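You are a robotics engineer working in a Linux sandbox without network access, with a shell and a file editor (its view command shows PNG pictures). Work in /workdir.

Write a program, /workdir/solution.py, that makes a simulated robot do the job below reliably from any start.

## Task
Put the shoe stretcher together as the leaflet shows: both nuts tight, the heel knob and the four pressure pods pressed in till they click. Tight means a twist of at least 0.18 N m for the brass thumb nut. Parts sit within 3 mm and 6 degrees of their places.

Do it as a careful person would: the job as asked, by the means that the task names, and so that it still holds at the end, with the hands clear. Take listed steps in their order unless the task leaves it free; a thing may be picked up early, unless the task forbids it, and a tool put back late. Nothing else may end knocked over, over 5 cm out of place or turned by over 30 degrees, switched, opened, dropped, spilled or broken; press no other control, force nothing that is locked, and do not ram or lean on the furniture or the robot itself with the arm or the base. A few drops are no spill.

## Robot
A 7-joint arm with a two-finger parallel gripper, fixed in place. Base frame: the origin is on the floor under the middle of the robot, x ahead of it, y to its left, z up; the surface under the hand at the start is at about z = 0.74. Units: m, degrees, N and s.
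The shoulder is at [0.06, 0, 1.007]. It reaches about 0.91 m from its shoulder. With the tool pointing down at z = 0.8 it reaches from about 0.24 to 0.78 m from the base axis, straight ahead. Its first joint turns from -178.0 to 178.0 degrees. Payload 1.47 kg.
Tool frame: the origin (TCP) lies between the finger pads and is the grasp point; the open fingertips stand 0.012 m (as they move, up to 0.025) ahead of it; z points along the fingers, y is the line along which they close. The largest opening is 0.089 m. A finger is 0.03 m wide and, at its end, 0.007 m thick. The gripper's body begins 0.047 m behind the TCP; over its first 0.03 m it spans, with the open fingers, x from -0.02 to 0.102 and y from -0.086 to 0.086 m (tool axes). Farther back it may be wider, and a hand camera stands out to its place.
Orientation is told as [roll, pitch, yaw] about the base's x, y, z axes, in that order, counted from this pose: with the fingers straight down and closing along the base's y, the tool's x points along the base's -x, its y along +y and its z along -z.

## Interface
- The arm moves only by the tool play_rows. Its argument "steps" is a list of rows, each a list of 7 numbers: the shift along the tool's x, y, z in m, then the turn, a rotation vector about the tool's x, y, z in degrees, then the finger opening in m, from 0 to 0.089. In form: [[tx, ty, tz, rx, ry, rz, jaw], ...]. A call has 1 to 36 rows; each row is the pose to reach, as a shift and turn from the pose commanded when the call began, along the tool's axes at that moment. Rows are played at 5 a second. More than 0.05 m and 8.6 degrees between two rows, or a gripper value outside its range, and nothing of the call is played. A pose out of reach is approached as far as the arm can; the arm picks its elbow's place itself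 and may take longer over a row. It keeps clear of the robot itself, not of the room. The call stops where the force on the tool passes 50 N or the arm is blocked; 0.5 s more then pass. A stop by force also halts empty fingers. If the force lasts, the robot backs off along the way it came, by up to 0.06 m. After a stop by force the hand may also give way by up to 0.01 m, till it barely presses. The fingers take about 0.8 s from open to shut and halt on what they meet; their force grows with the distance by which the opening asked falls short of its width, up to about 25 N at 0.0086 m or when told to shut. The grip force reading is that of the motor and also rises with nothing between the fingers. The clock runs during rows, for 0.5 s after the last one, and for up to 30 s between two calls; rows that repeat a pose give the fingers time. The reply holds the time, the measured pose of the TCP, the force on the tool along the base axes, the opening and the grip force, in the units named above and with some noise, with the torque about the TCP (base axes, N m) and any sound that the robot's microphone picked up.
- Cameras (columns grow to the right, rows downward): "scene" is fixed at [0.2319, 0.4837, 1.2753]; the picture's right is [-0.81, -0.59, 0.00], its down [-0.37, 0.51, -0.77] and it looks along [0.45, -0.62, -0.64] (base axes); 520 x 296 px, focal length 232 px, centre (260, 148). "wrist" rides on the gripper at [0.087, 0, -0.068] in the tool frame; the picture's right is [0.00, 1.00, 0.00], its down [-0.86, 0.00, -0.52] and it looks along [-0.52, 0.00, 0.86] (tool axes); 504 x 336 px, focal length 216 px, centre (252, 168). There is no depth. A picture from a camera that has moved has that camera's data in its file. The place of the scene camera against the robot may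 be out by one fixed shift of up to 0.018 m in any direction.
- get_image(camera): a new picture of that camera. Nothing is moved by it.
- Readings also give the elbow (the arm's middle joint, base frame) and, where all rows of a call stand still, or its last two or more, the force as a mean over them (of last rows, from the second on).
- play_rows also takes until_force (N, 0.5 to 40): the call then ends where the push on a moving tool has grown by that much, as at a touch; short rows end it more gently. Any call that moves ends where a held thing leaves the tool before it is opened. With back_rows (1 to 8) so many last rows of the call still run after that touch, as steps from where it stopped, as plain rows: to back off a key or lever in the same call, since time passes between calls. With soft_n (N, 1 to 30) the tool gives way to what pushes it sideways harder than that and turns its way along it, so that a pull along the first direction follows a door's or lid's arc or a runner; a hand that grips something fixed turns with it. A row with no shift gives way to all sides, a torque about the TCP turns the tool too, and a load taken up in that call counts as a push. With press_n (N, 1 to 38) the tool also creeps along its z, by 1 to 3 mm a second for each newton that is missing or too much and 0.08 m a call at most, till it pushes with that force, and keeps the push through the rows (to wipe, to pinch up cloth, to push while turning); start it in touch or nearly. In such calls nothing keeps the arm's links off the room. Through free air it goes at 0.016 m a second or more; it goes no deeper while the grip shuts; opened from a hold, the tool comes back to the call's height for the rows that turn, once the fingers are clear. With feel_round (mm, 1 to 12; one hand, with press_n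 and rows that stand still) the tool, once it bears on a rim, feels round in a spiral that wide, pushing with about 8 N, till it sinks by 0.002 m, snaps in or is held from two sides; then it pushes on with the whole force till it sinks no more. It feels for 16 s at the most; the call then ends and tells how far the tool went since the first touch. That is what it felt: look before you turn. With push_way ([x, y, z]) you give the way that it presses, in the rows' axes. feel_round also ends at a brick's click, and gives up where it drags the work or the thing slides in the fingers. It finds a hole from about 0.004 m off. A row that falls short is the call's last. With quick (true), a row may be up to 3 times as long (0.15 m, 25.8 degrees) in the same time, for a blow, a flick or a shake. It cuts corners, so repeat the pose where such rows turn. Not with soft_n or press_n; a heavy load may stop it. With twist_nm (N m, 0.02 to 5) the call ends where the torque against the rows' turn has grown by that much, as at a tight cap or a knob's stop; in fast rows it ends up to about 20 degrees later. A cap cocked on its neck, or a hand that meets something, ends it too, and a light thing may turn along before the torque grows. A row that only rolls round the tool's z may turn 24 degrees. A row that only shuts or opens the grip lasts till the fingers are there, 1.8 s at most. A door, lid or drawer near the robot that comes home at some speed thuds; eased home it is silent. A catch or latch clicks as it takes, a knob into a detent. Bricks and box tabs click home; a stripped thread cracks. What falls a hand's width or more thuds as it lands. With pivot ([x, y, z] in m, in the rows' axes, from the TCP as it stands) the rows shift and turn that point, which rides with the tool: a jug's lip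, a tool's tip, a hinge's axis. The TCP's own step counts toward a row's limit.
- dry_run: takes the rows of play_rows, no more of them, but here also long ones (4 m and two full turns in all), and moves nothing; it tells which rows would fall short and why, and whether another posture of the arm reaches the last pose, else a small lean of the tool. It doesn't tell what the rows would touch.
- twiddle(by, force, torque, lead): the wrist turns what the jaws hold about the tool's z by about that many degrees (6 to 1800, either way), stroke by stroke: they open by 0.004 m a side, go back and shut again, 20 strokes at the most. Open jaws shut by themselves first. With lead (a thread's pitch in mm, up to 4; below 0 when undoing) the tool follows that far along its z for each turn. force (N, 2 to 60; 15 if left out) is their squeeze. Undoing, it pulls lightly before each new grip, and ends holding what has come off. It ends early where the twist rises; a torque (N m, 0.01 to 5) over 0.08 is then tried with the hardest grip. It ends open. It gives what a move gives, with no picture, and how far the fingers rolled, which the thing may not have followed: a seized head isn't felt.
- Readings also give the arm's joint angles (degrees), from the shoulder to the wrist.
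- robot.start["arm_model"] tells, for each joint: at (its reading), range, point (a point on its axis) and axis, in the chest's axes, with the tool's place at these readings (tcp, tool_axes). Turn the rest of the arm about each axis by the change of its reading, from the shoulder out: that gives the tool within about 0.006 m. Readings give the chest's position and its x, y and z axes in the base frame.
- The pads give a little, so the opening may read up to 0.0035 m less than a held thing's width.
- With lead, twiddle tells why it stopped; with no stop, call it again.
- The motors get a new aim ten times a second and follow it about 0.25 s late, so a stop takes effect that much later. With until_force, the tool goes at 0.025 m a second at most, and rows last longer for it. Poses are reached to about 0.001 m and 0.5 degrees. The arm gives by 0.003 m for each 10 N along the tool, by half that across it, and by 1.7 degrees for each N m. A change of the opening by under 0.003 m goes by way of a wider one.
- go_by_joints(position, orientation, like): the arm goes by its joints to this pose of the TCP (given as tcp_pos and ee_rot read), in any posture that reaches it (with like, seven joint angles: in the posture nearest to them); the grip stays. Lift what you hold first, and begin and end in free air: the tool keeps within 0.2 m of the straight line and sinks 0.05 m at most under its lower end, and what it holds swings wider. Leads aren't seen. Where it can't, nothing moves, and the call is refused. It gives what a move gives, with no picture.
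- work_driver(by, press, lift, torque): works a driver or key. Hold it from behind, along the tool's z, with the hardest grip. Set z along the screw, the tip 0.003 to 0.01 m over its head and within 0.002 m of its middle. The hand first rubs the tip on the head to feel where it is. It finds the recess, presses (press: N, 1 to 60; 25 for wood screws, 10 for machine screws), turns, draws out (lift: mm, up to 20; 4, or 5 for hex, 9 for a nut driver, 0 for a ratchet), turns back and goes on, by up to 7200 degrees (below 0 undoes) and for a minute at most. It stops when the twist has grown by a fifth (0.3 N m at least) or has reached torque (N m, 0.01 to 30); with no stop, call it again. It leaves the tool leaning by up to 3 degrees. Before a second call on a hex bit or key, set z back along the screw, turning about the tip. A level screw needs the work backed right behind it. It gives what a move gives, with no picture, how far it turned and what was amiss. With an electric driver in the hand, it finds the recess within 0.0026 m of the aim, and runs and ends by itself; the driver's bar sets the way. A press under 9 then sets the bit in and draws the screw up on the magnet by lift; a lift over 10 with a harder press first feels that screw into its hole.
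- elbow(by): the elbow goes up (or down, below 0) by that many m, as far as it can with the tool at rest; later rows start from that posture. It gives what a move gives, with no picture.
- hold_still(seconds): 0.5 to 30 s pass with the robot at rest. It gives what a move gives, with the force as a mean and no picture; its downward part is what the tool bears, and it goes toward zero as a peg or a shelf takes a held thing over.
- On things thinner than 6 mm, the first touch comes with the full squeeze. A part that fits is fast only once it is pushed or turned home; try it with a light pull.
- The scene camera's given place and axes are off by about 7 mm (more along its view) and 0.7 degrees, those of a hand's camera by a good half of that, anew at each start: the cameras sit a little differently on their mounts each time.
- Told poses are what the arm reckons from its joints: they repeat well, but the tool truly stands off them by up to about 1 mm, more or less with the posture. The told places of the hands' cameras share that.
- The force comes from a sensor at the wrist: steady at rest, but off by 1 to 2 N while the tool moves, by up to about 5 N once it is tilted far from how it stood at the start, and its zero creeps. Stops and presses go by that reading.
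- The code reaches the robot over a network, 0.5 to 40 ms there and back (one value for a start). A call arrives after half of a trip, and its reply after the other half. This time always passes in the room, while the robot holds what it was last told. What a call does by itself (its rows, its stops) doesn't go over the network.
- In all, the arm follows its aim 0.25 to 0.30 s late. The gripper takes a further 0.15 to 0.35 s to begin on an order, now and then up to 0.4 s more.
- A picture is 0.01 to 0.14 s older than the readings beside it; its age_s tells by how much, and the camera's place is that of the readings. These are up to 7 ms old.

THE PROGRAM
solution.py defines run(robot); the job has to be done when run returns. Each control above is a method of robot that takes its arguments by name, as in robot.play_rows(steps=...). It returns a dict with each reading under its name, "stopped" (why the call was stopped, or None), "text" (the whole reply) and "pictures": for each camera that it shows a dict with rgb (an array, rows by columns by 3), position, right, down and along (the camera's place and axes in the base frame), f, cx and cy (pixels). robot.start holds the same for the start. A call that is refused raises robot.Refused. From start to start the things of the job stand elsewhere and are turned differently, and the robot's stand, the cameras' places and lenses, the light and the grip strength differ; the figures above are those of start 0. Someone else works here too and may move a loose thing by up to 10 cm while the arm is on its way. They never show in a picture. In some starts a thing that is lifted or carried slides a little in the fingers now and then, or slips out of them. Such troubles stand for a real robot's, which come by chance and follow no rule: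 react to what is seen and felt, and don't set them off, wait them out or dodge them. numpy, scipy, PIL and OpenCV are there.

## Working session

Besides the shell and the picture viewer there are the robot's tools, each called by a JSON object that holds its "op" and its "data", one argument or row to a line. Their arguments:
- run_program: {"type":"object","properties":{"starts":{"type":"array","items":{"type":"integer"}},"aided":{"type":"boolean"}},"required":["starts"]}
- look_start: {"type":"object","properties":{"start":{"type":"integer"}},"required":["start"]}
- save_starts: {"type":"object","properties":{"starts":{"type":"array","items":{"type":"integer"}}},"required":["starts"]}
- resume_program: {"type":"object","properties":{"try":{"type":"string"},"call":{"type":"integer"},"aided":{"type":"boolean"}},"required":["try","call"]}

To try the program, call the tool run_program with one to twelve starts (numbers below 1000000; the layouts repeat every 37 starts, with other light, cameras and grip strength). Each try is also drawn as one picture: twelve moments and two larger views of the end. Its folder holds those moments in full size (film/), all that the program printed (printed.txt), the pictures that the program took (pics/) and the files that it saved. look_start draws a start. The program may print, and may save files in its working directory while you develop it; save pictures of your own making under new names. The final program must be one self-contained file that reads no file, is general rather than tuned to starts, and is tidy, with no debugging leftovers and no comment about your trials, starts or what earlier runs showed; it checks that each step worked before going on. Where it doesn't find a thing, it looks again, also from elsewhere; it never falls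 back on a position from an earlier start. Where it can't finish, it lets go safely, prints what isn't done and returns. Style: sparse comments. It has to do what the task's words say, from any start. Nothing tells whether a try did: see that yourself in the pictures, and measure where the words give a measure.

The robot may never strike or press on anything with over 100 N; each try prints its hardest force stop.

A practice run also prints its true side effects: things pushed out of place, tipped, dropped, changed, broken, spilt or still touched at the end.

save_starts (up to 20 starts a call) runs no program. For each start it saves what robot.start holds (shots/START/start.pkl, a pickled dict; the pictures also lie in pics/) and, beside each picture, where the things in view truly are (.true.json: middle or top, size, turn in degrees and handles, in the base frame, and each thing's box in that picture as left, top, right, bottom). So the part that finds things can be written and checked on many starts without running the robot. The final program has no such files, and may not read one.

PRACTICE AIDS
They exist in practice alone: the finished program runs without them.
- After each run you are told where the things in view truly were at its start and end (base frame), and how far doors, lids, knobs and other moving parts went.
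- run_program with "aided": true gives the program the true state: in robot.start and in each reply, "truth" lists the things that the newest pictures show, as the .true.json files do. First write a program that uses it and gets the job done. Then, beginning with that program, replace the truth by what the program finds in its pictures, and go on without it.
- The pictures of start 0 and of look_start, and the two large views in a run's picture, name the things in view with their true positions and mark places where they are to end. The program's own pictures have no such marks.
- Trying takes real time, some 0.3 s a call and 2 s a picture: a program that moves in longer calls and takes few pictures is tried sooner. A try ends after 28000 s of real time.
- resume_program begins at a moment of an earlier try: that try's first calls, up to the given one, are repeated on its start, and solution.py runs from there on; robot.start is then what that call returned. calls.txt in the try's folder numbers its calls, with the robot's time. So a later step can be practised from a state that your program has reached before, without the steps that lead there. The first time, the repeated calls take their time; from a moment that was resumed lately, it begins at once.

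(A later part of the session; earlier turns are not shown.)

{"op": "run_program", "data": {
  "starts": [102,106,130,133,136,152,157,162,186,197]
}}

```text
start 102: the program ran to its end; ended at 1196 s after 584 calls; force stops 0; side effects: none; picture: runs/036_start102/film.png
truly, at the start (base frame, m): stretcher bed middle [0.405, 0.11, 0.776], turned -85.0 degrees; brass wedge middle [0.544, 0.422, 0.753], turned 1.0 degrees; screw spindle middle [0.535, -0.004, 0.76], turned -98.0 degrees; heel block middle [0.53, 0.296, 0.762], turned -21.0 degrees; hinge link middle [0.461, -0.25, 0.754], turned -90.0 degrees; left toe block middle [0.443, 0.421, 0.758], turned -79.0 degrees; right toe block middle [0.286, 0.373, 0.758], turned -73.0 degrees; brass thumb nut middle [0.297, -0.143, 0.745], turned 124.0 degrees; blue pressure pod middle [0.397, -0.35, 0.75], turned 65.0 degrees; orange pressure pod middle [0.598, -0.113, 0.75], turned 53.0 degrees; brass thumb nut middle [0.688, -0.086, 0.745], turned 71.0 degrees; blue pressure pod middle [0.272, -0.244, 0.75], turned -43.0 degrees; orange pressure pod middle [0.539, -0.338, 0.75], turned 25.0 degrees; heel knob middle [0.276, -0.009, 0.751], turned -129.0 degrees; spindle rest middle [0.534, 0.0, 0.752], turned -98.0 degrees; leaflet middle [0.731, 0.161, 0.873], turned -91.0 degrees
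truly, at the end (base frame, m): stretcher bed middle [0.405, 0.11, 0.776], turned -85.0 degrees; brass wedge middle [0.411, 0.035, 0.768], turned -86.0 degrees; screw spindle middle [0.399, 0.171, 0.773], turned -85.0 degrees; heel block middle [0.396, 0.212, 0.777], turned -85.0 degrees; hinge link middle [0.407, 0.086, 0.794], turned -85.0 degrees; left toe block middle [0.441, 0.03, 0.773], turned -85.0 degrees; right toe block middle [0.383, 0.025, 0.773], turned -85.0 degrees; brass thumb nut middle [0.433, 0.088, 0.803], turned 107.0 degrees; brass thumb nut middle [0.381, 0.084, 0.803], turned 129.0 degrees; heel knob middle [0.396, 0.21, 0.804], turned -129.0 degrees; leaflet middle [0.732, 0.165, 0.873], turned -90.0 degrees; spindle rest middle [0.536, -0.001, 0.752], turned -97.0 degrees

start 106: the program ran to its end; ended at 1391 s after 680 calls; force stops 0; side effects: none; picture: runs/036_start106/film.png
truly, at the start (base frame, m): stretcher bed middle [0.496, -0.08, 0.776], turned -94.0 degrees; brass wedge middle [0.372, 0.088, 0.753], turned -3.0 degrees; screw spindle middle [0.607, -0.14, 0.76], turned -89.0 degrees; heel block middle [0.636, 0.09, 0.762], turned -13.0 degrees; hinge link middle [0.63, -0.419, 0.754], turned -116.0 degrees; left toe block middle [0.561, 0.214, 0.758], turned -116.0 degrees; right toe block middle [0.381, 0.205, 0.758], turned -94.0 degrees; brass thumb nut middle [0.677, -0.208, 0.745], turned 22.0 degrees; orange pressure pod middle [0.38, -0.255, 0.75], turned 5.0 degrees; brass thumb nut middle [0.553, -0.338, 0.745], turned -37.0 degrees; blue pressure pod middle [0.36, 0.02, 0.75], turned -158.0 degrees; heel knob middle [0.375, -0.151, 0.751], turned 159.0 degrees; spindle rest middle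 [0.606, -0.136, 0.752], turned -89.0 degrees
truly, at the end (base frame, m): stretcher bed middle [0.496, -0.08, 0.776], turned -94.0 degrees; brass wedge middle [0.491, -0.155, 0.768], turned -93.0 degrees; screw spindle middle [0.501, -0.018, 0.773], turned -94.0 degrees; heel block middle [0.504, 0.023, 0.777], turned -94.0 degrees; hinge link middle [0.494, -0.104, 0.794], turned -95.0 degrees; left toe block middle [0.52, -0.164, 0.773], turned -94.0 degrees; right toe block middle [0.461, -0.16, 0.773], turned -94.0 degrees; brass thumb nut middle [0.521, -0.105, 0.803], turned 32.0 degrees; blue pressure pod middle [0.465, -0.146, 0.794], turned -138.0 degrees; orange pressure pod middle [0.509, -0.186, 0.794], turned 7.0 degrees; brass thumb nut middle [0.469, -0.102, 0.803], turned -52.0 degrees; blue pressure pod middle [0.518, -0.149, 0.794], turned -112.0 degrees; orange pressure pod middle [0.468, -0.184, 0.794], turned -17.0 degrees; heel knob middle [0.503, 0.021, 0.804], turned 170.0 degrees; spindle rest middle [0.607, -0.136, 0.752], turned -88.0 degrees

start 130: the program ran to its end; ended at 1442 s after 691 calls; force stops 0; side effects: none; picture: runs/036_start130/film.png
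truly, at the start (base frame, m): stretcher bed middle [0.432, 0.291, 0.776], turned 131.0 degrees; brass wedge middle [0.344, 0.507, 0.753], turned 137.0 degrees; screw spindle middle [0.536, 0.379, 0.76], turned -43.0 degrees; heel block middle [0.523, 0.506, 0.762], turned 101.0 degrees; hinge link middle [0.744, 0.18, 0.754], turned -47.0 degrees; left toe block middle [0.219, 0.52, 0.758], turned -70.0 degrees; right toe block middle [0.127, 0.4, 0.758], turned -33.0 degrees; brass thumb nut middle [0.65, -0.1, 0.745], turned 109.0 degrees; blue pressure pod middle [0.433, 0.128, 0.75], turned -57.0 degrees; orange pressure pod middle [0.79, 0.289, 0.75], turned -35.0 degrees; brass thumb nut middle [0.682, 0.221, 0.745], turned -47.0 degrees; blue pressure pod middle [0.398, 0.168, 0.75], turned -10.0 degrees; orange pressure pod middle [0.638, 0.142, 0.75], turned 51.0 degrees; heel knob middle [0.674, 0.352, 0.751], turned 174.0 degrees; spindle rest middle [0.533, 0.38, 0.752], turned -43.0 degrees; pod rack middle [0.589, 0.024, 0.747], turned -45.0 degrees
truly, at the end (base frame, m): stretcher bed middle [0.432, 0.291, 0.776], turned 131.0 degrees; brass wedge middle [0.383, 0.348, 0.768], turned 130.0 degrees; screw spindle middle [0.473, 0.245, 0.773], turned 131.0 degrees; heel block middle [0.498, 0.214, 0.777], turned 131.0 degrees; hinge link middle [0.416, 0.31, 0.794], turned -50.0 degrees; left toe block middle [0.356, 0.335, 0.773], turned 131.0 degrees; right toe block middle [0.399, 0.372, 0.773], turned 131.0 degrees; brass thumb nut middle [0.436, 0.327, 0.803], turned 99.0 degrees; blue pressure pod middle [0.406, 0.359, 0.794], turned -96.0 degrees; orange pressure pod middle [0.377, 0.384, 0.794], turned -7.0 degrees; brass thumb nut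 middle [0.396, 0.292, 0.803], turned -62.0 degrees; blue pressure pod middle [0.368, 0.326, 0.794], turned -44.0 degrees; orange pressure pod middle [0.348, 0.358, 0.794], turned 113.0 degrees; heel knob middle [0.497, 0.216, 0.804], turned -55.0 degrees; spindle rest middle [0.515, 0.321, 0.752], turned -49.0 degrees; pod rack middle [0.589, 0.024, 0.747], turned -45.0 degrees

start 133: the program ran to its end; ended at 24 s after 16 calls; force stops 0; side effects: none; picture: runs/036_start133/film.png
truly, at the start (base frame, m): stretcher bed middle [0.437, 0.406, 0.776], turned -44.0 degrees; brass wedge middle [0.361, 0.638, 0.753], turned 132.0 degrees; screw spindle middle [0.539, 0.454, 0.76], turned -45.0 degrees; heel block middle [0.151, 0.767, 0.762], turned 24.0 degrees; hinge link middle [0.65, 0.189, 0.754], turned -79.0 degrees; left toe block middle [0.193, 0.627, 0.758], turned -25.0 degrees; right toe block middle [0.114, 0.521, 0.758], turned -20.0 degrees; brass thumb nut middle [0.748, 0.203, 0.745], turned -1.0 degrees; blue pressure pod middle [0.602, 0.491, 0.75], turned -176.0 degrees; orange pressure pod middle [0.56, 0.233, 0.75], turned -147.0 degrees; brass thumb nut middle [0.532, 0.037, 0.745], turned -168.0 degrees; blue pressure pod middle [0.651, 0.287, 0.75], turned -14.0 degrees; orange pressure pod middle [0.382, 0.209, 0.75], turned -80.0 degrees; heel knob middle [0.764, 0.273, 0.751], turned 86.0 degrees
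truly, at the end (base frame, m): stretcher bed middle [0.437, 0.406, 0.776], turned -44.0 degrees; brass wedge middle [0.361, 0.638, 0.753], turned 132.0 degrees; screw spindle middle [0.539, 0.454, 0.76], turned -45.0 degrees; heel block middle [0.151, 0.767, 0.762], turned 24.0 degrees; hinge link middle [0.65, 0.189, 0.754], turned -79.0 degrees; left toe block middle [0.193, 0.627, 0.758], turned -25.0 degrees; right toe block middle [0.114, 0.521, 0.758], turned -20.0 degrees; brass thumb nut middle [0.748, 0.203, 0.745], turned -1.0 degrees; blue pressure pod middle [0.602, 0.491, 0.75], turned -176.0 degrees; orange pressure pod middle [0.56, 0.233, 0.75], turned -147.0 degrees; brass thumb nut middle [0.532, 0.037, 0.745], turned -168.0 degrees; blue pressure pod middle [0.651, 0.287, 0.75], turned -14.0 degrees; heel knob middle [0.764, 0.273, 0.751], turned 86.0 degrees
Not done: wedge, spindle, heel block, left toe block, right toe block, link, thumb nut, thumb nut, heel knob, blue pod, blue pod, orange pod, orange pod. It stopped because the stretcher bed is not to be found.

start 136: the program ran to its end; ended at 1235 s after 616 calls; force stops 0; side effects: none; picture: runs/036_start136/film.png
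truly, at the start (base frame, m): stretcher bed middle [0.497, -0.083, 0.776], turned -91.0 degrees; brass wedge middle [0.692, 0.098, 0.753], turned 162.0 degrees; screw spindle middle [0.607, 0.0, 0.76], turned -95.0 degrees; heel block middle [0.621, 0.282, 0.762], turned -29.0 degrees; hinge link middle [0.505, -0.381, 0.754], turned -107.0 degrees; left toe block middle [0.473, 0.321, 0.758], turned -71.0 degrees; right toe block middle [0.368, 0.158, 0.758], turned -93.0 degrees; brass thumb nut middle [0.683, -0.215, 0.745], turned 76.0 degrees; orange pressure pod middle [0.353, 0.021, 0.75], turned -170.0 degrees; brass thumb nut middle [0.299, -0.155, 0.745], turned -108.0 degrees; blue pressure pod middle [0.37, -0.193, 0.75], turned 174.0 degrees; orange pressure pod middle [0.574, -0.441, 0.75], turned 52.0 degrees; spindle rest middle [0.606, 0.004, 0.752], turned -95.0 degrees
truly, at the end (base frame, m): stretcher bed middle [0.497, -0.083, 0.776], turned -91.0 degrees; brass wedge middle [0.496, -0.158, 0.768], turned -91.0 degrees; screw spindle middle [0.497, -0.02, 0.773], turned -91.0 degrees; heel block middle [0.498, 0.02, 0.777], turned -91.0 degrees; hinge link middle [0.497, -0.107, 0.794], turned -90.0 degrees; left toe block middle [0.525, -0.166, 0.773], turned -91.0 degrees; right toe block middle [0.467, -0.165, 0.773], turned -91.0 degrees; brass thumb nut middle [0.523, -0.107, 0.803], turned 57.0 degrees; blue pressure pod middle [0.47, -0.15, 0.794], turned -88.0 degrees; orange pressure pod middle [0.475, -0.188, 0.794], turned 143.0 degrees; brass thumb nut middle [0.471, -0.107, 0.803], turned -114.0 degrees; blue pressure pod middle [0.522, -0.151, 0.794], turned 146.0 degrees; orange pressure pod middle [0.515, -0.189, 0.794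], turned 84.0 degrees; heel knob middle [0.498, 0.017, 0.804], turned -117.0 degrees; spindle rest middle [0.608, 0.003, 0.752], turned -94.0 degrees; leaflet middle [0.867, -0.071, 0.873], turned -87.0 degrees

start 152: the program ran to its end; ended at 1192 s after 573 calls; force stops 0; side effects: none; picture: runs/036_start152/film.png
truly, at the start (base frame, m): stretcher bed middle [0.431, 0.063, 0.776], turned -87.0 degrees; brass wedge middle [0.536, 0.263, 0.753], turned 48.0 degrees; screw spindle middle [0.616, 0.045, 0.76], turned -75.0 degrees; heel block middle [0.565, 0.346, 0.762], turned 0.0 degrees; hinge link middle [0.605, -0.222, 0.754], turned -58.0 degrees; left toe block middle [0.465, 0.417, 0.758], turned -71.0 degrees; right toe block middle [0.332, 0.354, 0.758], turned -104.0 degrees; brass thumb nut middle [0.307, -0.262, 0.745], turned -175.0 degrees; blue pressure pod middle [0.465, -0.226, 0.75], turned 101.0 degrees; orange pressure pod middle [0.702, 0.026, 0.75], turned 144.0 degrees; brass thumb nut middle [0.516, -0.213, 0.745], turned -87.0 degrees; orange pressure pod middle [0.341, -0.083, 0.75], turned 99.0 degrees
truly, at the end (base frame, m): stretcher bed middle [0.431, 0.063, 0.776], turned -87.0 degrees; brass wedge middle [0.435, -0.011, 0.768], turned -87.0 degrees; screw spindle middle [0.428, 0.125, 0.773], turned -87.0 degrees; heel block middle [0.426, 0.166, 0.777], turned -87.0 degrees; hinge link middle [0.433, 0.039, 0.794], turned -87.0 degrees; left toe block middle [0.465, -0.018, 0.773], turned -87.0 degrees; right toe block middle [0.406, -0.021, 0.773], turned -87.0 degrees; brass thumb nut middle [0.406, 0.038, 0.803], turned 178.0 degrees; blue pressure pod middle [0.461, -0.003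, 0.794], turned 79.0 degrees; brass thumb nut middle [0.458, 0.041, 0.803], turned -78.0 degrees; blue pressure pod middle [0.408, -0.006, 0.794], turned 82.0 degrees; orange pressure pod middle [0.457, -0.042, 0.794], turned 49.0 degrees; heel knob middle [0.426, 0.164, 0.804], turned -140.0 degrees; spindle rest middle [0.614, 0.048, 0.752], turned -75.0 degrees

start 157: the program ran to its end; ended at 1175 s after 567 calls; force stops 0; side effects: none; picture: runs/036_start157/film.png
truly, at the start (base frame, m): stretcher bed middle [0.371, -0.042, 0.776], turned 107.0 degrees; brass wedge middle [0.657, 0.097, 0.753], turned 8.0 degrees; screw spindle middle [0.564, -0.071, 0.76], turned -80.0 degrees; heel block middle [0.594, 0.206, 0.762], turned 80.0 degrees; hinge link middle [0.439, -0.415, 0.754], turned -77.0 degrees; left toe block middle [0.437, 0.248, 0.758], turned -87.0 degrees; right toe block middle [0.34, 0.259, 0.758], turned -66.0 degrees; brass thumb nut middle [0.585, -0.305, 0.745], turned 106.0 degrees; blue pressure pod middle [0.234, -0.257, 0.75], turned -173.0 degrees; orange pressure pod middle [0.369, -0.54, 0.75], turned 116.0 degrees; brass thumb nut middle [0.416, -0.342, 0.745], turned -44.0 degrees; blue pressure pod middle [0.514, -0.259, 0.75], turned -121.0 degrees; orange pressure pod middle [0.6, -0.248, 0.75], turned -104.0 degrees; spindle rest middle [0.563, -0.067, 0.752], turned -80.0 degrees
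truly, at the end (base frame, m): stretcher bed middle [0.371, -0.042, 0.776], turned 107.0 degrees; brass wedge middle [0.35, 0.03, 0.768], turned 107.0 degrees; screw spindle middle [0.389, -0.1, 0.773], turned 107.0 degrees; heel block middle [0.401, -0.14, 0.777], turned 107.0 degrees; hinge link middle [0.364, -0.019, 0.794], turned -74.0 degrees; left toe block middle [0.32, 0.028, 0.773], turned 107.0 degrees; right toe block middle [0.376, 0.045, 0.773], turned 107.0 degrees; brass thumb nut middle [0.389, -0.011, 0.803], turned 88.0 degrees; blue pressure pod middle [0.327, 0.015, 0.794], turned -172.0 degrees; orange pressure pod middle [0.36, 0.065, 0.794], turned 118.0 degrees; brass thumb nut middle [0.34, -0.026, 0.803], turned -28.0 degrees; blue pressure pod middle [0.377, 0.031, 0.794], turned -138.0 degrees; orange pressure pod middle [0.321, 0.053, 0.794], turned -96.0 degrees; heel knob middle [0.401, -0.138, 0.804], turned 86.0 degrees; spindle rest middle [0.563, -0.067, 0.752], turned -80.0 degrees; leaflet middle [0.747, -0.196, 0.873], turned -92.0 degrees

start 162: the program ran to its end; ended at 1239 s after 651 calls; force stops 0; side effects: none; picture: runs/036_start162/film.png
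truly, at the start (base frame, m): stretcher bed middle [0.379, -0.046, 0.776], turned -66.0 degrees; brass wedge middle [0.581, 0.324, 0.753], turned -52.0 degrees; screw spindle middle [0.543, -0.094, 0.76], turned -90.0 degrees; heel block middle [0.247, 0.239, 0.762], turned -8.0 degrees; hinge link middle [0.504, -0.456, 0.754], turned -118.0 degrees; left toe block middle [0.429, 0.246, 0.758], turned -68.0 degrees; right toe block middle [0.328, 0.265, 0.758], turned -99.0 degrees; brass thumb nut middle [0.567, -0.273, 0.745], turned 14.0 degrees; blue pressure pod middle [0.34, -0.289, 0.75], turned -7.0 degrees; orange pressure pod middle [0.481, -0.251, 0.75], turned -170.0 degrees; brass thumb nut middle [0.369, -0.513, 0.745], turned 38.0 degrees; blue pressure pod middle [0.429, -0.4, 0.75], turned 42.0 degrees; orange pressure pod middle [0.604, -0.337, 0.75], turned -57.0 degrees; heel knob middle [0.255, -0.416, 0.751], turned 112.0 degrees; pod rack middle [0.333, -0.4, 0.747], turned -90.0 degrees; link rest middle [0.504, -0.456, 0.745], turned -118.0 degrees
truly, at the end (base frame, m): stretcher bed middle [0.379, -0.046, 0.776], turned -66.0 degrees; screw spindle middle [0.354, 0.01, 0.773], turned -65.0 degrees; heel block middle [0.338, 0.048, 0.777], turned -66.0 degrees; hinge link middle [0.389, -0.068, 0.794], turned -65.0 degrees; left toe block middle [0.44, -0.109, 0.773], turned -65.0 degrees; right toe block middle [0.387, -0.133, 0.773], turned -66.0 degrees; brass thumb nut middle [0.413, -0.057, 0.803], turned -24.0 degrees; orange pressure pod middle [0.442, -0.134, 0.794], turned -162.0 degrees; brass thumb nut middle [0.366, -0.078, 0.803], turned 43.0 degrees; heel knob middle [0.339, 0.046, 0.804], turned 120.0 degrees;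 spindle rest middle [0.543, -0.091, 0.752], turned -90.0 degrees; leaflet middle [0.799, -0.033, 0.873], turned -95.0 degrees

start 186: the program ran to its end; ended at 1180 s after 576 calls; force stops 0; side effects: none; picture: runs/036_start186/film.png
truly, at the start (base frame, m): stretcher bed middle [0.269, 0.422, 0.776], turned 135.0 degrees; brass wedge middle [0.172, 0.749, 0.753], turned 121.0 degrees; screw spindle middle [0.361, 0.538, 0.76], turned -54.0 degrees; heel block middle [0.024, 0.49, 0.762], turned 29.0 degrees; hinge link middle [0.596, 0.38, 0.754], turned -66.0 degrees; left toe block middle [0.105, 0.628, 0.758], turned -61.0 degrees; right toe block middle [0.044, 0.572, 0.758], turned -41.0 degrees; brass thumb nut middle [0.575, 0.271, 0.745], turned 104.0 degrees; blue pressure pod middle [0.648, 0.09, 0.75], turned 108.0 degrees; orange pressure pod middle [0.533, 0.322, 0.75], turned -163.0 degrees; brass thumb nut middle [0.526, 0.229, 0.745], turned -101.0 degrees; blue pressure pod middle [0.271, 0.237, 0.75], turned 27.0 degrees; orange pressure pod middle [0.23, 0.308, 0.75], turned 106.0 degrees; heel knob middle [0.668, 0.431, 0.751], turned -49.0 degrees
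truly, at the end (base frame, m): stretcher bed middle [0.269, 0.422, 0.776], turned 135.0 degrees; brass wedge middle [0.217, 0.475, 0.768], turned 135.0 degrees; screw spindle middle [0.313, 0.378, 0.773], turned 135.0 degrees; heel block middle [0.341, 0.349, 0.777], turned 135.0 degrees; hinge link middle [0.253, 0.44, 0.794], turned -46.0 degrees; left toe block middle [0.191, 0.46, 0.773], turned 134.0 degrees; right toe block middle [0.232, 0.501, 0.773], turned 135.0 degrees; brass thumb nut middle [0.271, 0.457, 0.803], turned 84.0 degrees; blue pressure pod middle [0.24, 0.488, 0.794], turned 82.0 degrees; orange pressure pod middle [0.209, 0.511, 0.794], turned -138.0 degrees; brass thumb nut middle [0.234, 0.421, 0.803], turned -113.0 degrees; blue pressure pod middle [0.203, 0.452, 0.794], turned 80.0 degrees; orange pressure pod middle [0.181, 0.483, 0.794], turned 130.0 degrees; heel knob middle [0.339, 0.351, 0.804], turned -47.0 degrees; spindle rest middle [0.359, 0.54, 0.752], turned -54.0 degrees; leaflet middle [0.452, 0.722, 0.873], turned -36.0 degrees

start 197: the program ran to its end; ended at 24 s after 16 calls; force stops 0; side effects: none; picture: runs/036_start197/film.png
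truly, at the start (base frame, m): stretcher bed middle [0.42, 0.349, 0.776], turned -49.0 degrees; brass wedge middle [0.229, 0.31, 0.753], turned -41.0 degrees; screw spindle middle [0.568, 0.422, 0.76], turned -38.0 degrees; heel block middle [0.418, 0.62, 0.762], turned -57.0 degrees; hinge link middle [0.767, 0.177, 0.754], turned -32.0 degrees; left toe block middle [0.208, 0.518, 0.758], turned -57.0 degrees; right toe block middle [0.15, 0.452, 0.758], turned -54.0 degrees; brass thumb nut middle [0.424, 0.116, 0.745], turned 163.0 degrees; blue pressure pod middle [0.719, 0.305, 0.75], turned -7.0 degrees; orange pressure pod middle [0.628, 0.22, 0.75], turned 170.0 degrees; brass thumb nut middle [0.489, 0.107, 0.745], turned -67.0 degrees; blue pressure pod middle [0.7, 0.087, 0.75], turned 26.0 degrees; orange pressure pod middle [0.771, 0.278, 0.75], turned 108.0 degrees; heel knob middle [0.607, 0.114, 0.751], turned -136.0 degrees
truly, at the end (base frame, m): stretcher bed middle [0.42, 0.349, 0.776], turned -49.0 degrees; brass wedge middle [0.229, 0.31, 0.753], turned -41.0 degrees; screw spindle middle [0.568, 0.422, 0.76], turned -38.0 degrees; heel block middle [0.418, 0.62, 0.762], turned -57.0 degrees; hinge link middle [0.767, 0.177, 0.754], turned -32.0 degrees; left toe block middle [0.208, 0.518, 0.758], turned -57.0 degrees; right toe block middle [0.15, 0.452, 0.758], turned -54.0 degrees; brass thumb nut middle [0.424, 0.116, 0.745], turned 163.0 degrees; blue pressure pod middle [0.719, 0.305, 0.75], turned -7.0 degrees; orange pressure pod middle [0.628, 0.22, 0.75], turned 170.0 degrees; brass thumb nut middle [0.489, 0.107, 0.745], turned -67.0 degrees; blue pressure pod middle [0.7, 0.087, 0.75], turned 26.0 degrees; orange pressure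 pod middle [0.771, 0.278, 0.75], turned 108.0 degrees; heel knob middle [0.607, 0.114, 0.751], turned -136.0 degrees
Not done: wedge, spindle, heel block, left toe block, right toe block, link, thumb nut, thumb nut, heel knob, blue pod, blue pod, orange pod, orange pod. It stopped because the stretcher bed is not to be found.
```

```bash
cd /workdir && ls runs/036_start133/pics runs/036_start197/pics && cat runs/036_start133/calls.txt | cut -c1-150 && grep -n "not to be found" -B45 -A12 solution.py | head -150; cat dev/env.sh; ls dev dev/src
```

```text
runs/036_start133/pics:
000_scene.json
000_scene.png
000_wrist.json
000_wrist.png
002_wrist.json
002_wrist.png
004_wrist.json
004_wrist.png
007_wrist.json
007_wrist.png
009_wrist.json
009_wrist.png
012_wrist.json
012_wrist.png
015_wrist.json
015_wrist.png
017_wrist.json
017_wrist.png

runs/036_start197/pics:
000_scene.json
000_scene.png
000_wrist.json
000_wrist.png
002_wrist.json
002_wrist.png
005_wrist.json
005_wrist.png
007_wrist.json
007_wrist.png
010_wrist.json
010_wrist.png
012_wrist.json
012_wrist.png
015_wrist.json
015_wrist.png
017_wrist.json
017_wrist.png
1 2.9 s go_by_joints
2 2.9 s get_image
3 4.2 s go_by_joints
4 4.2 s get_image
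5 6.9 s go_by_joints
6 6.9 s get_image
7 10.3 s go_by_joints
8 10.3 s get_image
9 13.7 s go_by_joints
10 13.7 s get_image
11 20.4 s go_by_joints
12 20.4 s get_image
13 20.5 s get_image
14 22.6 s play_rows
15 23.9 s play_rows
1272-
1273-    def views_from(self, poses):
1274-        views, self.arm.jaw = [], OPEN
1275-        for T in poses:
1276-            self.travel(T)
1277-            self.arm.await_fingers()
1278-            views.append(self.arm.look())
1279-        return views
1280-
1281-    def views_of(self, spot, distance=170, count=3, turned=0):
1282-        """Pictures of a spot from places well apart, with the hand turned by about that much."""
1283-        relief = np.maximum(cv2.dilate(self.world.relief(), disc(7)), max(45, self.stray_height))
1284-        side = bearing(spot - SHOULDER)
1285-        now = wrap(bearing((swing(self.arm.T[:3, 2], -UP) @ self.arm.T)[:3, 0]) - side + turned)
1286-        options = product([now, *range(-150, 151, 30)], (0, 15, 30, 45, 60, -15), (1, 1.25, 1.5))
1287-        for turn, pitch, far in sorted(options, key=lambda o: abs(o[0] - now) / 5 + abs(o[1]) + 150 * o[2]):
1288-            T = self.aimed(spot, side + turn, pitch, distance * far)
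1289-            offsets = np.array([(0, -0.38, 0), (0, 0.38, 0), (-0.4, 0, 0)][:count]) * distance * far
1290-            poses = [shift(*apply(rz(side + turn), offset)) @ T for offset in offsets]
1291-            if all(self.roomy(P, relief) for P in poses):
1292-                return self.views_from(poses)
1293-        raise Setback('there is no place to look from')
1294-
1295-    def sweep(self, side, offset=0):
1296-        """Pictures of all the table within reach, round the given bearing."""
1297-        stations = [(a, 595, 36) for a in range(-60, 61, 30)] + [(a, 315, 15) for a in (54, 18, -18, -54)]
1298-        views = []
1299-        for turn, radius, pitch in stations:
1300-            with suppress(Setback):
1301-                views += self.views_from([self.overlooking(side + offset + turn, radius, pitch)])
1302-        return views
1303-
1304-    def overlooking(self, side, radius, pitch):
1305-        side = np.clip(side, -118, 118)
1306-        return self.aimed(SHOULDER + apply(rz(side), X * radius), side, pitch, 410)
1307-
1308-    def get_bearings(self):
1309-        """Looks round for the green bed, and surveys the table from there."""
1310-        for side in (0, 30, -30, 70, -70, 120, -120):
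1311-            with suppress(self.arm.robot.Refused):
1312-                self.arm.swing_to(self.overlooking(side, 500, 25))
1313-            view = self.arm.look()
1314-            green = (Mosaic([view], COARSE)([view.colour('green')]) > 0.5) & (norm(COARSE - SHOULDER, axis=2) < 750)
1315-            if green.sum() > 300 and self.survey(bearing(np.median(COARSE[green], axis=0) - SHOULDER) + side / 6):
1316-                return
1317:        raise Unfinished('the stretcher bed is not to be found')
1318-
1319-    def survey(self, side):
1320-        """Finds the bed, learns from it how the camera sits, and then finds the parts."""
1321-        far, self.world = self.sweep(side), World()
1322-        self.world.find_table(far)
1323-        self.world.find_leaflet(far, side)
1324-        self.world.scan(far, radius=750, colours=['green'])
1325-        for bed in self.world.all(BED):
1326-            relief = cv2.dilate(self.world.relief(), disc(20))
1327-            poses = [self.aimed(apply(bed.T, (x, 0, 15)), side + turn, 0, distance)
1328-                     for x, turn, distance in [(0, -135, 250), (60, -50, 205), (-70, 45, 205), (20, 135, 215)]]
1329-            views = self.views_from(T for T in poses if self.roomy(T, relief)) + [v for v in far if v.sees(bed.middle)]
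--
1356-        views, fresh = self.views_of(self.bed.middle, 330), World()
1357-        fresh.scan(views, self.bed.middle, 250, colours=['green'])
1358-        for found in fresh.all(BED):
1359-            self.track_bed(views, found.T @ rz(180 * (found.T[:3, 0] @ self.bed.T[:3, 0] < 0)))
1360-
1361-    def over_bed(self, spot, margin=0):
1362-        return (np.abs(apply(inv(self.bed.T), spot)[:2]) < BED.points[:, :2].max(0) + margin).all()
1363-
1364-    def inspect(self, spot, distance=170, afresh=None, sure=SURE, turned=0):
1365-        views = self.views_of(spot, distance, 3, turned)
1366-        if self.over_bed(spot, 40) and not self.track_bed(views):
1367-            self.refind_bed()
1368-        self.world.scan(views, spot, 0.7 * distance, afresh, sure)
1369-        return views
1370-
1371-    def look_below(self, thing):
1372-        """Looks where a part has fallen. It may lie on top of others, or have caught on a stud."""
1373-        spot, shape = thing.middle * [1, 1, 0], thing.shape
1374-        self.stray_height = 100 * (shape.colour == 'wood' and self.over_bed(spot, 40))
1375-        views = self.inspect(spot, 260)
1376-        if self.over_bed(spot) and all(norm(t.middle - spot) > 120 for t in self.world.loose(shape)):
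1377-            guesses = [(shape, shift(0, 0, z - thing.bottom) @ thing.T) for z in range(15, 75, 6)]
1378-            caught = fitted(guesses, views, FREE, self.world.before(spot))
1379-            if caught.quality > 0.68:
1380-                self.world.things.append(caught)
1381-
1382-    def find(self, shape, last):
1383-        """A loose part of this shape, seen from close by; last is where one was last known to be."""
1384-        for search, turned in enumerate((0, 70, -70, 140, 0)):
1385-            tried, sure = [], SURE - 0.08 * (search > 0 and shape.radius < 30)
1386-            while leads := [spot for spot in self.world.leads(shape, last) if all(norm(spot - t) > 25 for t in tried)]:
1387-                tried.append(leads[0])
1388-                with suppress(Setback):
1389-                    self.inspect(leads[0], shape.sight, shape.colour, sure, turned)
1390-                    near = [t for t in self.world.loose(shape) if norm(t.middle - leads[0]) < 45]
1391-                    if near:
1392-                        self.stray_height = 0
1393-                        return min(near, key=lambda thing: norm(thing.middle - leads[0]))
1394-                if search == 0 and not self.world.loose(shape):
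1395-                    break
1396-            if search == 0:
1397-                with suppress(Setback):
1398-                    self.inspect(tried[0] if tried else last, 320)
1399-            elif search < 4:
1400-                self.world.scan(self.sweep(bearing(self.bed.middle - SHOULDER), (15, -15, 0)[search - 1]))
1401:        raise Unfinished('it is not to be found')
1402-
1403-
1404-# ---------------------------------------------------------------- the job
1405-
1406-# seat: the part's pose on the bed; entry: how far above it the part first engages;
1407-# slack: how far above it the fingers let go; crown: where on the part to press it down
1408-Step = namedtuple('Step', 'shape seat entry slack crown')
1409-STEPS = [Step(WEDGE, shift(75, 0, 15), 5.5, 0, (12, 0, 27)),
1410-         Step(SPINDLE, shift(-61.7, 0, 33), 13, 2, (-18, 0, 3.7)),
1411-         Step(HEEL, shift(-100, 0, 15), 22, 1, (0, 0, 45)),
1412-         Step(LEFT_TOE, shift(24, 26, 15), 56.5, 12, (26, 0, 36)),
1413-         Step(RIGHT_TOE, shift(24, -26, 15), 56.5, 12, (26, 0, 36)),
export OMP_NUM_THREADS=1 OPENBLAS_NUM_THREADS=1 PYTHONPATH=$PYTHONPATH:/workdir/dev
cd /workdir
dev:
ba.py
base.py
base2.py
build.sh
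c6.npy
case_017_start14_-1.pk
case_017_start17_-1.pk
case_017_start37_-1.pk
case_017_start39_-1.pk
case_017_start40_-1.pk
case_017_start41_-1.pk
case_018_start47_10.pk
case_018_start47_5.pk
case_018_start49_10.pk
case_018_start49_16.pk
e1.py
e2.py
e3.py
e4.py
e5.py
e6.py
e7.py
ed.py
env.sh
f1.py
f2.py
f3.py
f4.py
f5.py
f6.py
final_029.py
final_036.py
g1.py
g10.py
g2.py
g3.py
g4.py
g5.py
g6.py
g7.py
g8.py
g9.py
h1.py
h2.py
h3.py
h4.py
h5.py
h6.py
h7.py
h8.py
h8a.py
holds.pk
i1.py
i2.py
i3.py
j1.py
j2.py
j3.py
j4.py
lg.sh
lib.py
mont.py
mounts.pk
mounts.pkl
nuts.py
ortho.py
seq.py
sheet.py
show.py
src
src_017
src_018
src_020
src_028
src_029
src_036
surveys.pk
t1.py
t2.py
t3.py
t4.py
t5.py
t6.py
t7.py
t8.py
wrap.py
x_drop.py
x_nut.py
x_nuts.py
x_rec.py
x_toes.py
x_touch.py

dev/src:
a_geo.py
b_shapes.py
c_view.py
d_find.py
e_world.py
f_arm.py
g_plan.py
h_pilot.py
i_job.py
```

View /workdir/runs/036_start133/film.png

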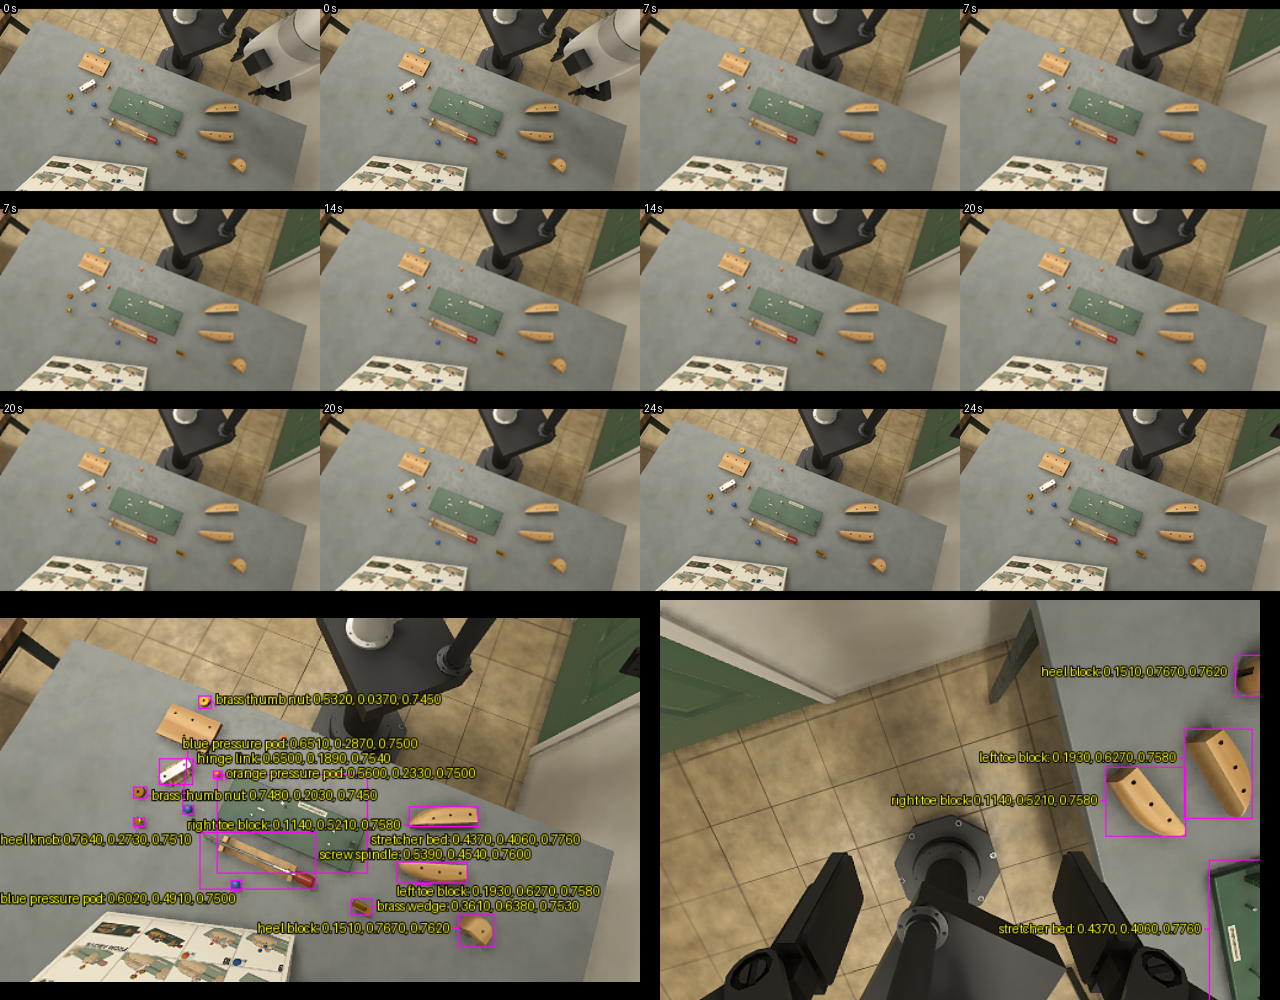

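```bash
cd /workdir && cat dev/src/c_view.py && cat dev/lib.py | head -60
```

```text
# ---------------------------------------------------------------- seeing

# lowest and highest hue, lowest and highest saturation, lowest brightness
COLOURS = {'green': (95, 165, .07, 2, 0), 'wood': (25, 36, .34, .66, 0), 'brass': (35.5, 64, .38, 2, 0),
           'blue': (200, 245, .28, 2, 0), 'orange': (12, 27, .5, 2, 0), 'red': (-12, 12, .35, 2, 0),
           'paper': (-200, 200, -1, .2, 1.2), 'floor': (25, 42, .17, .4, 0), 'table': (-200, 200, -1, .07, .45)}


def paint(image, points, value=1):
    hull = cv2.convexHull(np.round(np.clip(points, -4000, 4000) * 16).astype(np.int32))
    return cv2.fillConvexPoly(image, hull, value, shift=4)


def sample(image, points, outside=0):
    points = np.asarray(points, np.float32)
    flat = points.reshape(len(points), -1, 2)
    values = cv2.remap(image, flat, None, cv2.INTER_LINEAR, borderValue=(outside,) * 3)
    return values.reshape(points.shape[:-1] + image.shape[2:])


def ramp(x, low, high):
    return np.clip((x - low) / (high - low), 0, 1)


class View:
    """A picture of the wrist camera, balanced so that the table is grey and of brightness 1."""

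    def __init__(self, picture, tool, gap, camera):
        self.tool, self.camera, self.f = tool, camera, picture['f']
        self.centre = np.array([picture['cx'], picture['cy']]) - 0.5
        rgb = picture['rgb'].astype(np.float32)
        self.free = np.ones(rgb.shape[:2], np.float32)
        self.free[-16:] = 0
        for piece in fingers(gap):
            paint(self.free, self.project(apply(tool, piece)), 0)
        self.free = cv2.erode(self.free, disc(2), borderValue=0)
        pixels = cv2.blur(rgb, (5, 5))[self.free > 0][::7]
        grey = pixels[(np.ptp(pixels, axis=1) < 0.2 * pixels.max(1)) & (pixels.max(1) > 50)]
        if len(grey) > 2000:
            level = grey.mean(1, keepdims=True)
            camera.grey = np.median(grey / level, axis=0) * np.median(level)
        self.rgb = rgb / np.float32(camera.grey)
        self.hsv = cv2.cvtColor(cv2.GaussianBlur(self.rgb, (0, 0), 0.7) + 0.02, cv2.COLOR_RGB2HSV)
        self.maps = {}

    @property
    def eye(self):
        return self.tool @ self.camera.mount

    def project(self, points, eye=None):
        eye = self.eye if eye is None else eye
        q = (np.asarray(points) - eye[:3, 3]) @ eye[:3, :3]
        return q[..., :2] / np.maximum(q[..., 2:], 5) * self.f + self.centre

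    def ground(self, pixels, z):
        eye, q = self.eye, (np.asarray(pixels) - self.centre) / self.f
        ray = q @ eye[:3, :2].T + eye[:3, 2]
        return eye[:3, 3] + ray * (z - eye[2, 3]) / np.minimum(ray[..., 2:], -1e-3)

    def sees(self, point):
        return sample(self.free, self.project([point]))[0] > 0.5

    def cover(self, things):
        image = np.zeros_like(self.free)
        for thing in things:
            for piece in thing.shape.pieces:
                paint(image, self.project(apply(thing.T, piece)))
        return cv2.dilate(image, disc(2))

    def colour(self, name):
        if name not in self.maps:
            hue, sat, value = cv2.split(self.hsv)
            low, high, pale, deep, dark = COLOURS[name]
            off = np.abs(wrap(hue - (low + high) / 2)) - (high - low) / 2
            within = np.minimum(sat - pale, deep - sat)
            self.maps[name] = ramp(off, 1.5, -1.5) * ramp(within, -.02, .02) * (value > dark)
        return self.maps[name]


def rim(points, view, spacing):
    """Points spaced along the pictured outline of a convex set, their normals, and its sides."""
    pixels = view.project(points)
    order = cv2.convexHull(pixels.astype(np.float32), returnPoints=False)[:, 0]
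    after = np.roll(order, -1)
    sides = pixels[after] - pixels[order]
    lengths = norm(sides, axis=1) + 1e-9
    normals = sides[:, ::-1] * [1, -1] / lengths[:, None]
    ends = np.cumsum(lengths)
    count = int(np.clip(ends[-1] / spacing, 6, 200))
    at = (np.arange(count) + 0.5) * ends[-1] / count
    k = np.searchsorted(ends, at)
    share = ((ends[k] - at) / lengths[k])[:, None]
    spaced = points[order[k]] * share + points[after[k]] * (1 - share)
    return spaced, normals[k], (normals, (normals * pixels[order]).sum(1))


def hidden(points, eye, shape, T):
    """Which of the points the thing hides from the eye."""
    points, eye = apply(inv(T), points), apply(inv(T), eye)
    result = np.zeros(len(points), bool)
    for planes in shape.planes:
        start = points @ planes[:, :3].T + planes[:, 3] - 1.0
        rate = (eye - points) @ planes[:, :3].T + 1e-9
        enter = np.where(rate < 0, -start / rate, 0).max(1)
        result |= np.maximum(enter, 0.025) < np.where(rate > 0, -start / rate, 1).min(1)
    return result


def outline(shape, T, view, others=()):
    """Visible edge points of a thing: places, normals in the picture, shades and whether coloured."""
    eye = view.eye[:3, 3]
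    rims = [rim(apply(T, piece), view, 8 if shape is SPINDLE and k else 3) for k, piece in enumerate(shape.pieces)]
    points, normals = np.vstack([r[0] for r in rims]), np.vstack([r[1] for r in rims])
    owner = np.repeat(np.arange(len(rims)), [len(r[0]) for r in rims])
    coloured = owner < shape.coloured
    beside = view.project(points) + normals * 0.7
    keep = np.ones(len(points), bool)
    for k, (_, _, (sides, offsets)) in enumerate(rims):
        keep &= ((beside @ sides.T - offsets).max(1) > 0) | (~coloured & (k < shape.coloured) & (shape is BED))
    rows = [np.c_[points, normals, np.zeros(len(points)), coloured][keep]]
    for corners, normal, shade in shape.marks:
        corners = apply(T, corners)
        if between(T[:3, :3] @ normal, eye - corners[0]) < 68:
            points, normals, _ = rim(corners, view, 2)
            rows.append(np.c_[points, normals, np.tile([shade, 0], (len(points), 1))])
    rows = np.vstack(rows)
    rows = rows[sample(view.free, view.project(rows[:, :3])) > 0.99]
    for other, place in others:
        rows = rows[~hidden(rows[:, :3], eye, other, place)]
    return rows[:, :3], rows[:, 3:5], rows[:, 5], rows[:, 6] > 0


def edges(shape, T, view, span, others=()):
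    """Seeks the true edge across each point of the outline, up to span pixels off."""
    points, normals, shades, coloured = outline(shape, T, view, others)
    if not len(points):
        return points, normals, normals, shades, shades
    steps = np.arange(-np.ceil(span) - 2, np.ceil(span) + 2.1, 0.5)
    pixels = view.project(points)
    lines = pixels[:, None] + normals[:, None] * steps[:, None]
    along = normals[:, None, ::-1] * [0.7, -0.7]
    profile = (sample(view.rgb, lines + along) + sample(view.rgb, lines - along)) / 2
    change = (profile[:, 5:-1] + profile[:, 4:-2] - profile[:, 2:-4] - profile[:, 1:-5]) / 2
    light = change.mean(2)
    strength = np.hypot(light, 1.5 * norm(change - light[..., None], axis=2))
    strength = np.where(shades[:, None] == 0, strength, np.maximum(-shades[:, None] * light, 0))
    match = sample(view.colour(shape.colour), lines) if coloured.any() else np.zeros(lines.shape[:2])
    fall = np.clip(match[:, :-6] - match[:, 6:], -0.2, 1)
    merit = np.sqrt(np.minimum(strength, 0.6)) * np.where(coloured[:, None], 0.35 + 0.65 * fall, 1)
    peak = (strength[:, 1:-1] >= strength[:, :-2]) & (strength[:, 1:-1] > strength[:, 2:])
    merit = merit[:, 1:-1] * peak * np.exp(-0.5 * (steps[4:-4] / span) ** 2)
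    row, best = np.arange(len(points)), merit.argmax(1)
    before, top, after = (strength[row, best + k] for k in range(3))
    offset = steps[4 + best] + np.clip(0.25 * (after - before) / (2 * top - before - after + 1e-9), -0.25, 0.25)
    weight = ramp(top, 0.03, 0.12) * peak[row, best]
    hit = weight * np.exp(-0.6 * offset ** 2) * np.where(coloured, 0.55 + 0.45 * fall[row, best + 1], 1)
    return points, normals, pixels + normals * offset[:, None], weight * (1 + np.abs(shades)), hit


FLAT = np.eye(6)[[0, 1, 5]]
LEVEL = np.eye(6)[[0, 1, 2, 5]]
FREE = np.eye(6)


def nudge(step):
    return pose(step[3:], step[:3])


def refine(shape, T, views, freedom=FLAT, spans=(6, 4, 3, 2, 2), others=(), axes=np.eye(4), stiffness=0):
    """Moves T, along the given freedoms, until the thing's outline lies on the pictured edges."""
    spring, moved = np.eye(len(freedom)) * stiffness, np.zeros(len(freedom))
    for span in spans:
        frame = axes.copy()
        frame[:3, 3] = apply(T, shape.middle)
        trials = [frame @ nudge(f * 0.01) @ inv(frame) for f in freedom]
        slopes, errors, weights = [], [], []
        for view in views:
            points, normals, found, weight, _ = edges(shape, T, view, span, others)
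            pixels = view.project(np.array([points, *(apply(t, points) for t in trials)]))
            slopes.append(((pixels[1:] - pixels[0]) * normals).sum(2).T / 0.01)
            errors.append(((found - pixels[0]) * normals).sum(1))
            weights.append(weight)
        weights.append(np.full(len(freedom), sum(map(np.sum, weights))))
        step = robust_step([*slopes, spring], [*errors, -spring @ moved], weights, span / 4)
        T, moved = frame @ nudge(step @ freedom) @ inv(frame) @ T, moved + step
    return T


def robust_step(slopes, errors, weights, scale):
    slopes, errors, weights = np.vstack(slopes), np.concatenate(errors), np.concatenate(weights)
    step = np.zeros(slopes.shape[1])
    for widen in (3, 2, 1, 1):
        weighted = slopes.T * weights / (1 + ((errors - slopes @ step) / (scale * widen)) ** 2)
        step = np.linalg.solve(weighted @ slopes + 0.05 * np.eye(len(step)), weighted @ errors)
    return step


import glob, pickle, sys, time
sys.path.insert(0, '/workdir/dev')
for _f in sorted(glob.glob('/workdir/dev/src/*.py')): exec(compile(open(_f).read(), _f, 'exec'))
from mont import mont
np.set_printoptions(precision=2, suppress=True, linewidth=200)
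NOM = np.eye(4); NOM[:3, :3] = np.array([[0, 1, 0], [-.8553, 0, -.5182], [-.5182, 0, .8553]]).T; NOM[:3, 3] = [87, 0, -68]
_c = np.load('/workdir/dev/c6.npy'); M0 = NOM @ pose(np.degrees(_c[3:6]), _c[:3] * 1000)
class Cam:
    def __init__(s, m): s.mount = m.copy(); s.grey = 120
def load(run): return pickle.load(open(f'/workdir/runs/{run}/shots.pkl', 'rb'))
def mkview(s, cam): return View(s['pic'], tool_pose({'tcp_pos': s['tcp'], 'ee_rot': s['rot']}), s.get('gap', 88.8), cam)
def draw(view, items, centre=None, r=None, size=300, pts=()):
    im = np.clip(view.rgb[..., ::-1] * 120, 0, 255).astype(np.uint8)
    if centre is None: o = np.zeros(2); sc = size / 504
    else:
        o = np.round(view.project([centre])[0]) - r; sc = size / (2 * r)
        im = cv2.getRectSubPix(im, (2 * r, 2 * r), tuple(o + r - .5))
    im = cv2.resize(im, None, fx=sc, fy=sc, interpolation=cv2.INTER_CUBIC)
    for shape, T in items:
        P = outline(shape, T, view)[0]
        for u in (view.project(P) - o + .5) * sc - .5:
            cv2.circle(im, tuple(np.round(u).astype(int).tolist()), 1 if sc > 2 else 0, (255, 0, 255), -1)
    for u in pts: cv2.circle(im, tuple(np.round((u - o + .5) * sc - .5).astype(int).tolist()), 1, (0, 255, 255), -1)
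    return im
NAMES={'stretcher bed':BED,'brass wedge':WEDGE,'screw spindle':SPINDLE,'heel block':HEEL,'hinge link':LINK,'left toe block':LEFT_TOE,'right toe block':RIGHT_TOE,'brass thumb nut':NUT,'blue pressure pod':BLUE,'orange pressure pod':ORANGE,'heel knob':KNOB,'pod rack':RACK,'spindle rest':SPINDLE_REST,'link rest':LINK_REST,'leaflet':LEAFLET}
def truepose(t):
    sh=NAMES[t['name']]; return sh, shift(*np.array(t['centre'])*1000-TABLE)@rz(t['yaw']+(90 if sh in (LINK,LINK_REST,LEAFLET) else 0))@shift(*-sh.middle)
def things(run): return [t for t in pickle.load(open(f'/workdir/runs/{run}/things.pkl','rb')) if t['name'] in NAMES]
BYNAME={s.name:s for s in SHAPES+[LEAFLET]}
def shots(run):
    f=open(glob.glob(f'/workdir/runs/{run}/shots.pk')[0],'rb'); out=[]
    while True:
        try: out.append(pickle.load(f))
        except EOFError: return out
def vw(s): return View(s['pic'],s['T'],s['gap'],Cam(s['mount']))
def world_of(s,run=None):
    W=World()
    for n,T,m in s['things']:
        t=Thing(BYNAME[n],T); t.mounted=m; W.things.append(t)
    if run:
        st=pickle.load(open(sorted(glob.glob(f'/workdir/runs/{run}/state*.pk'))[0],'rb')); n=W.table.size
        W.table=np.unpackbits(st['table'])[:n].reshape(W.table.shape)>0; W.bare=np.unpackbits(st['bare'])[:n].reshape(W.table.shape)>0
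        W.K=Kinematics.__new__(Kinematics); W.K.__dict__=st['K']
    return W
_shots=shots
def shots(run):
    S=_shots(run); M=pickle.load(open('/workdir/dev/mounts.pk','rb')).get(run)
    if M is not None:
        for s in S: s['mount']=M
    return S
import re
def marks(run,pat):
    "shot counts at log lines matching pat, with the step's name"
    out=[];st=None
    for l in open(f'/workdir/runs/{run}/log.txt'):
        if '========' in l: st=l.split('======== ')[1].strip()
        m=re.search(r'#(\d+)',l)
        if m and re.search(pat,l): out.append((int(m.group(1)),st,l))
    return out
def runs(p): return [r.split('/')[-1] for r in sorted(glob.glob('/workdir/runs/'+p))]
```

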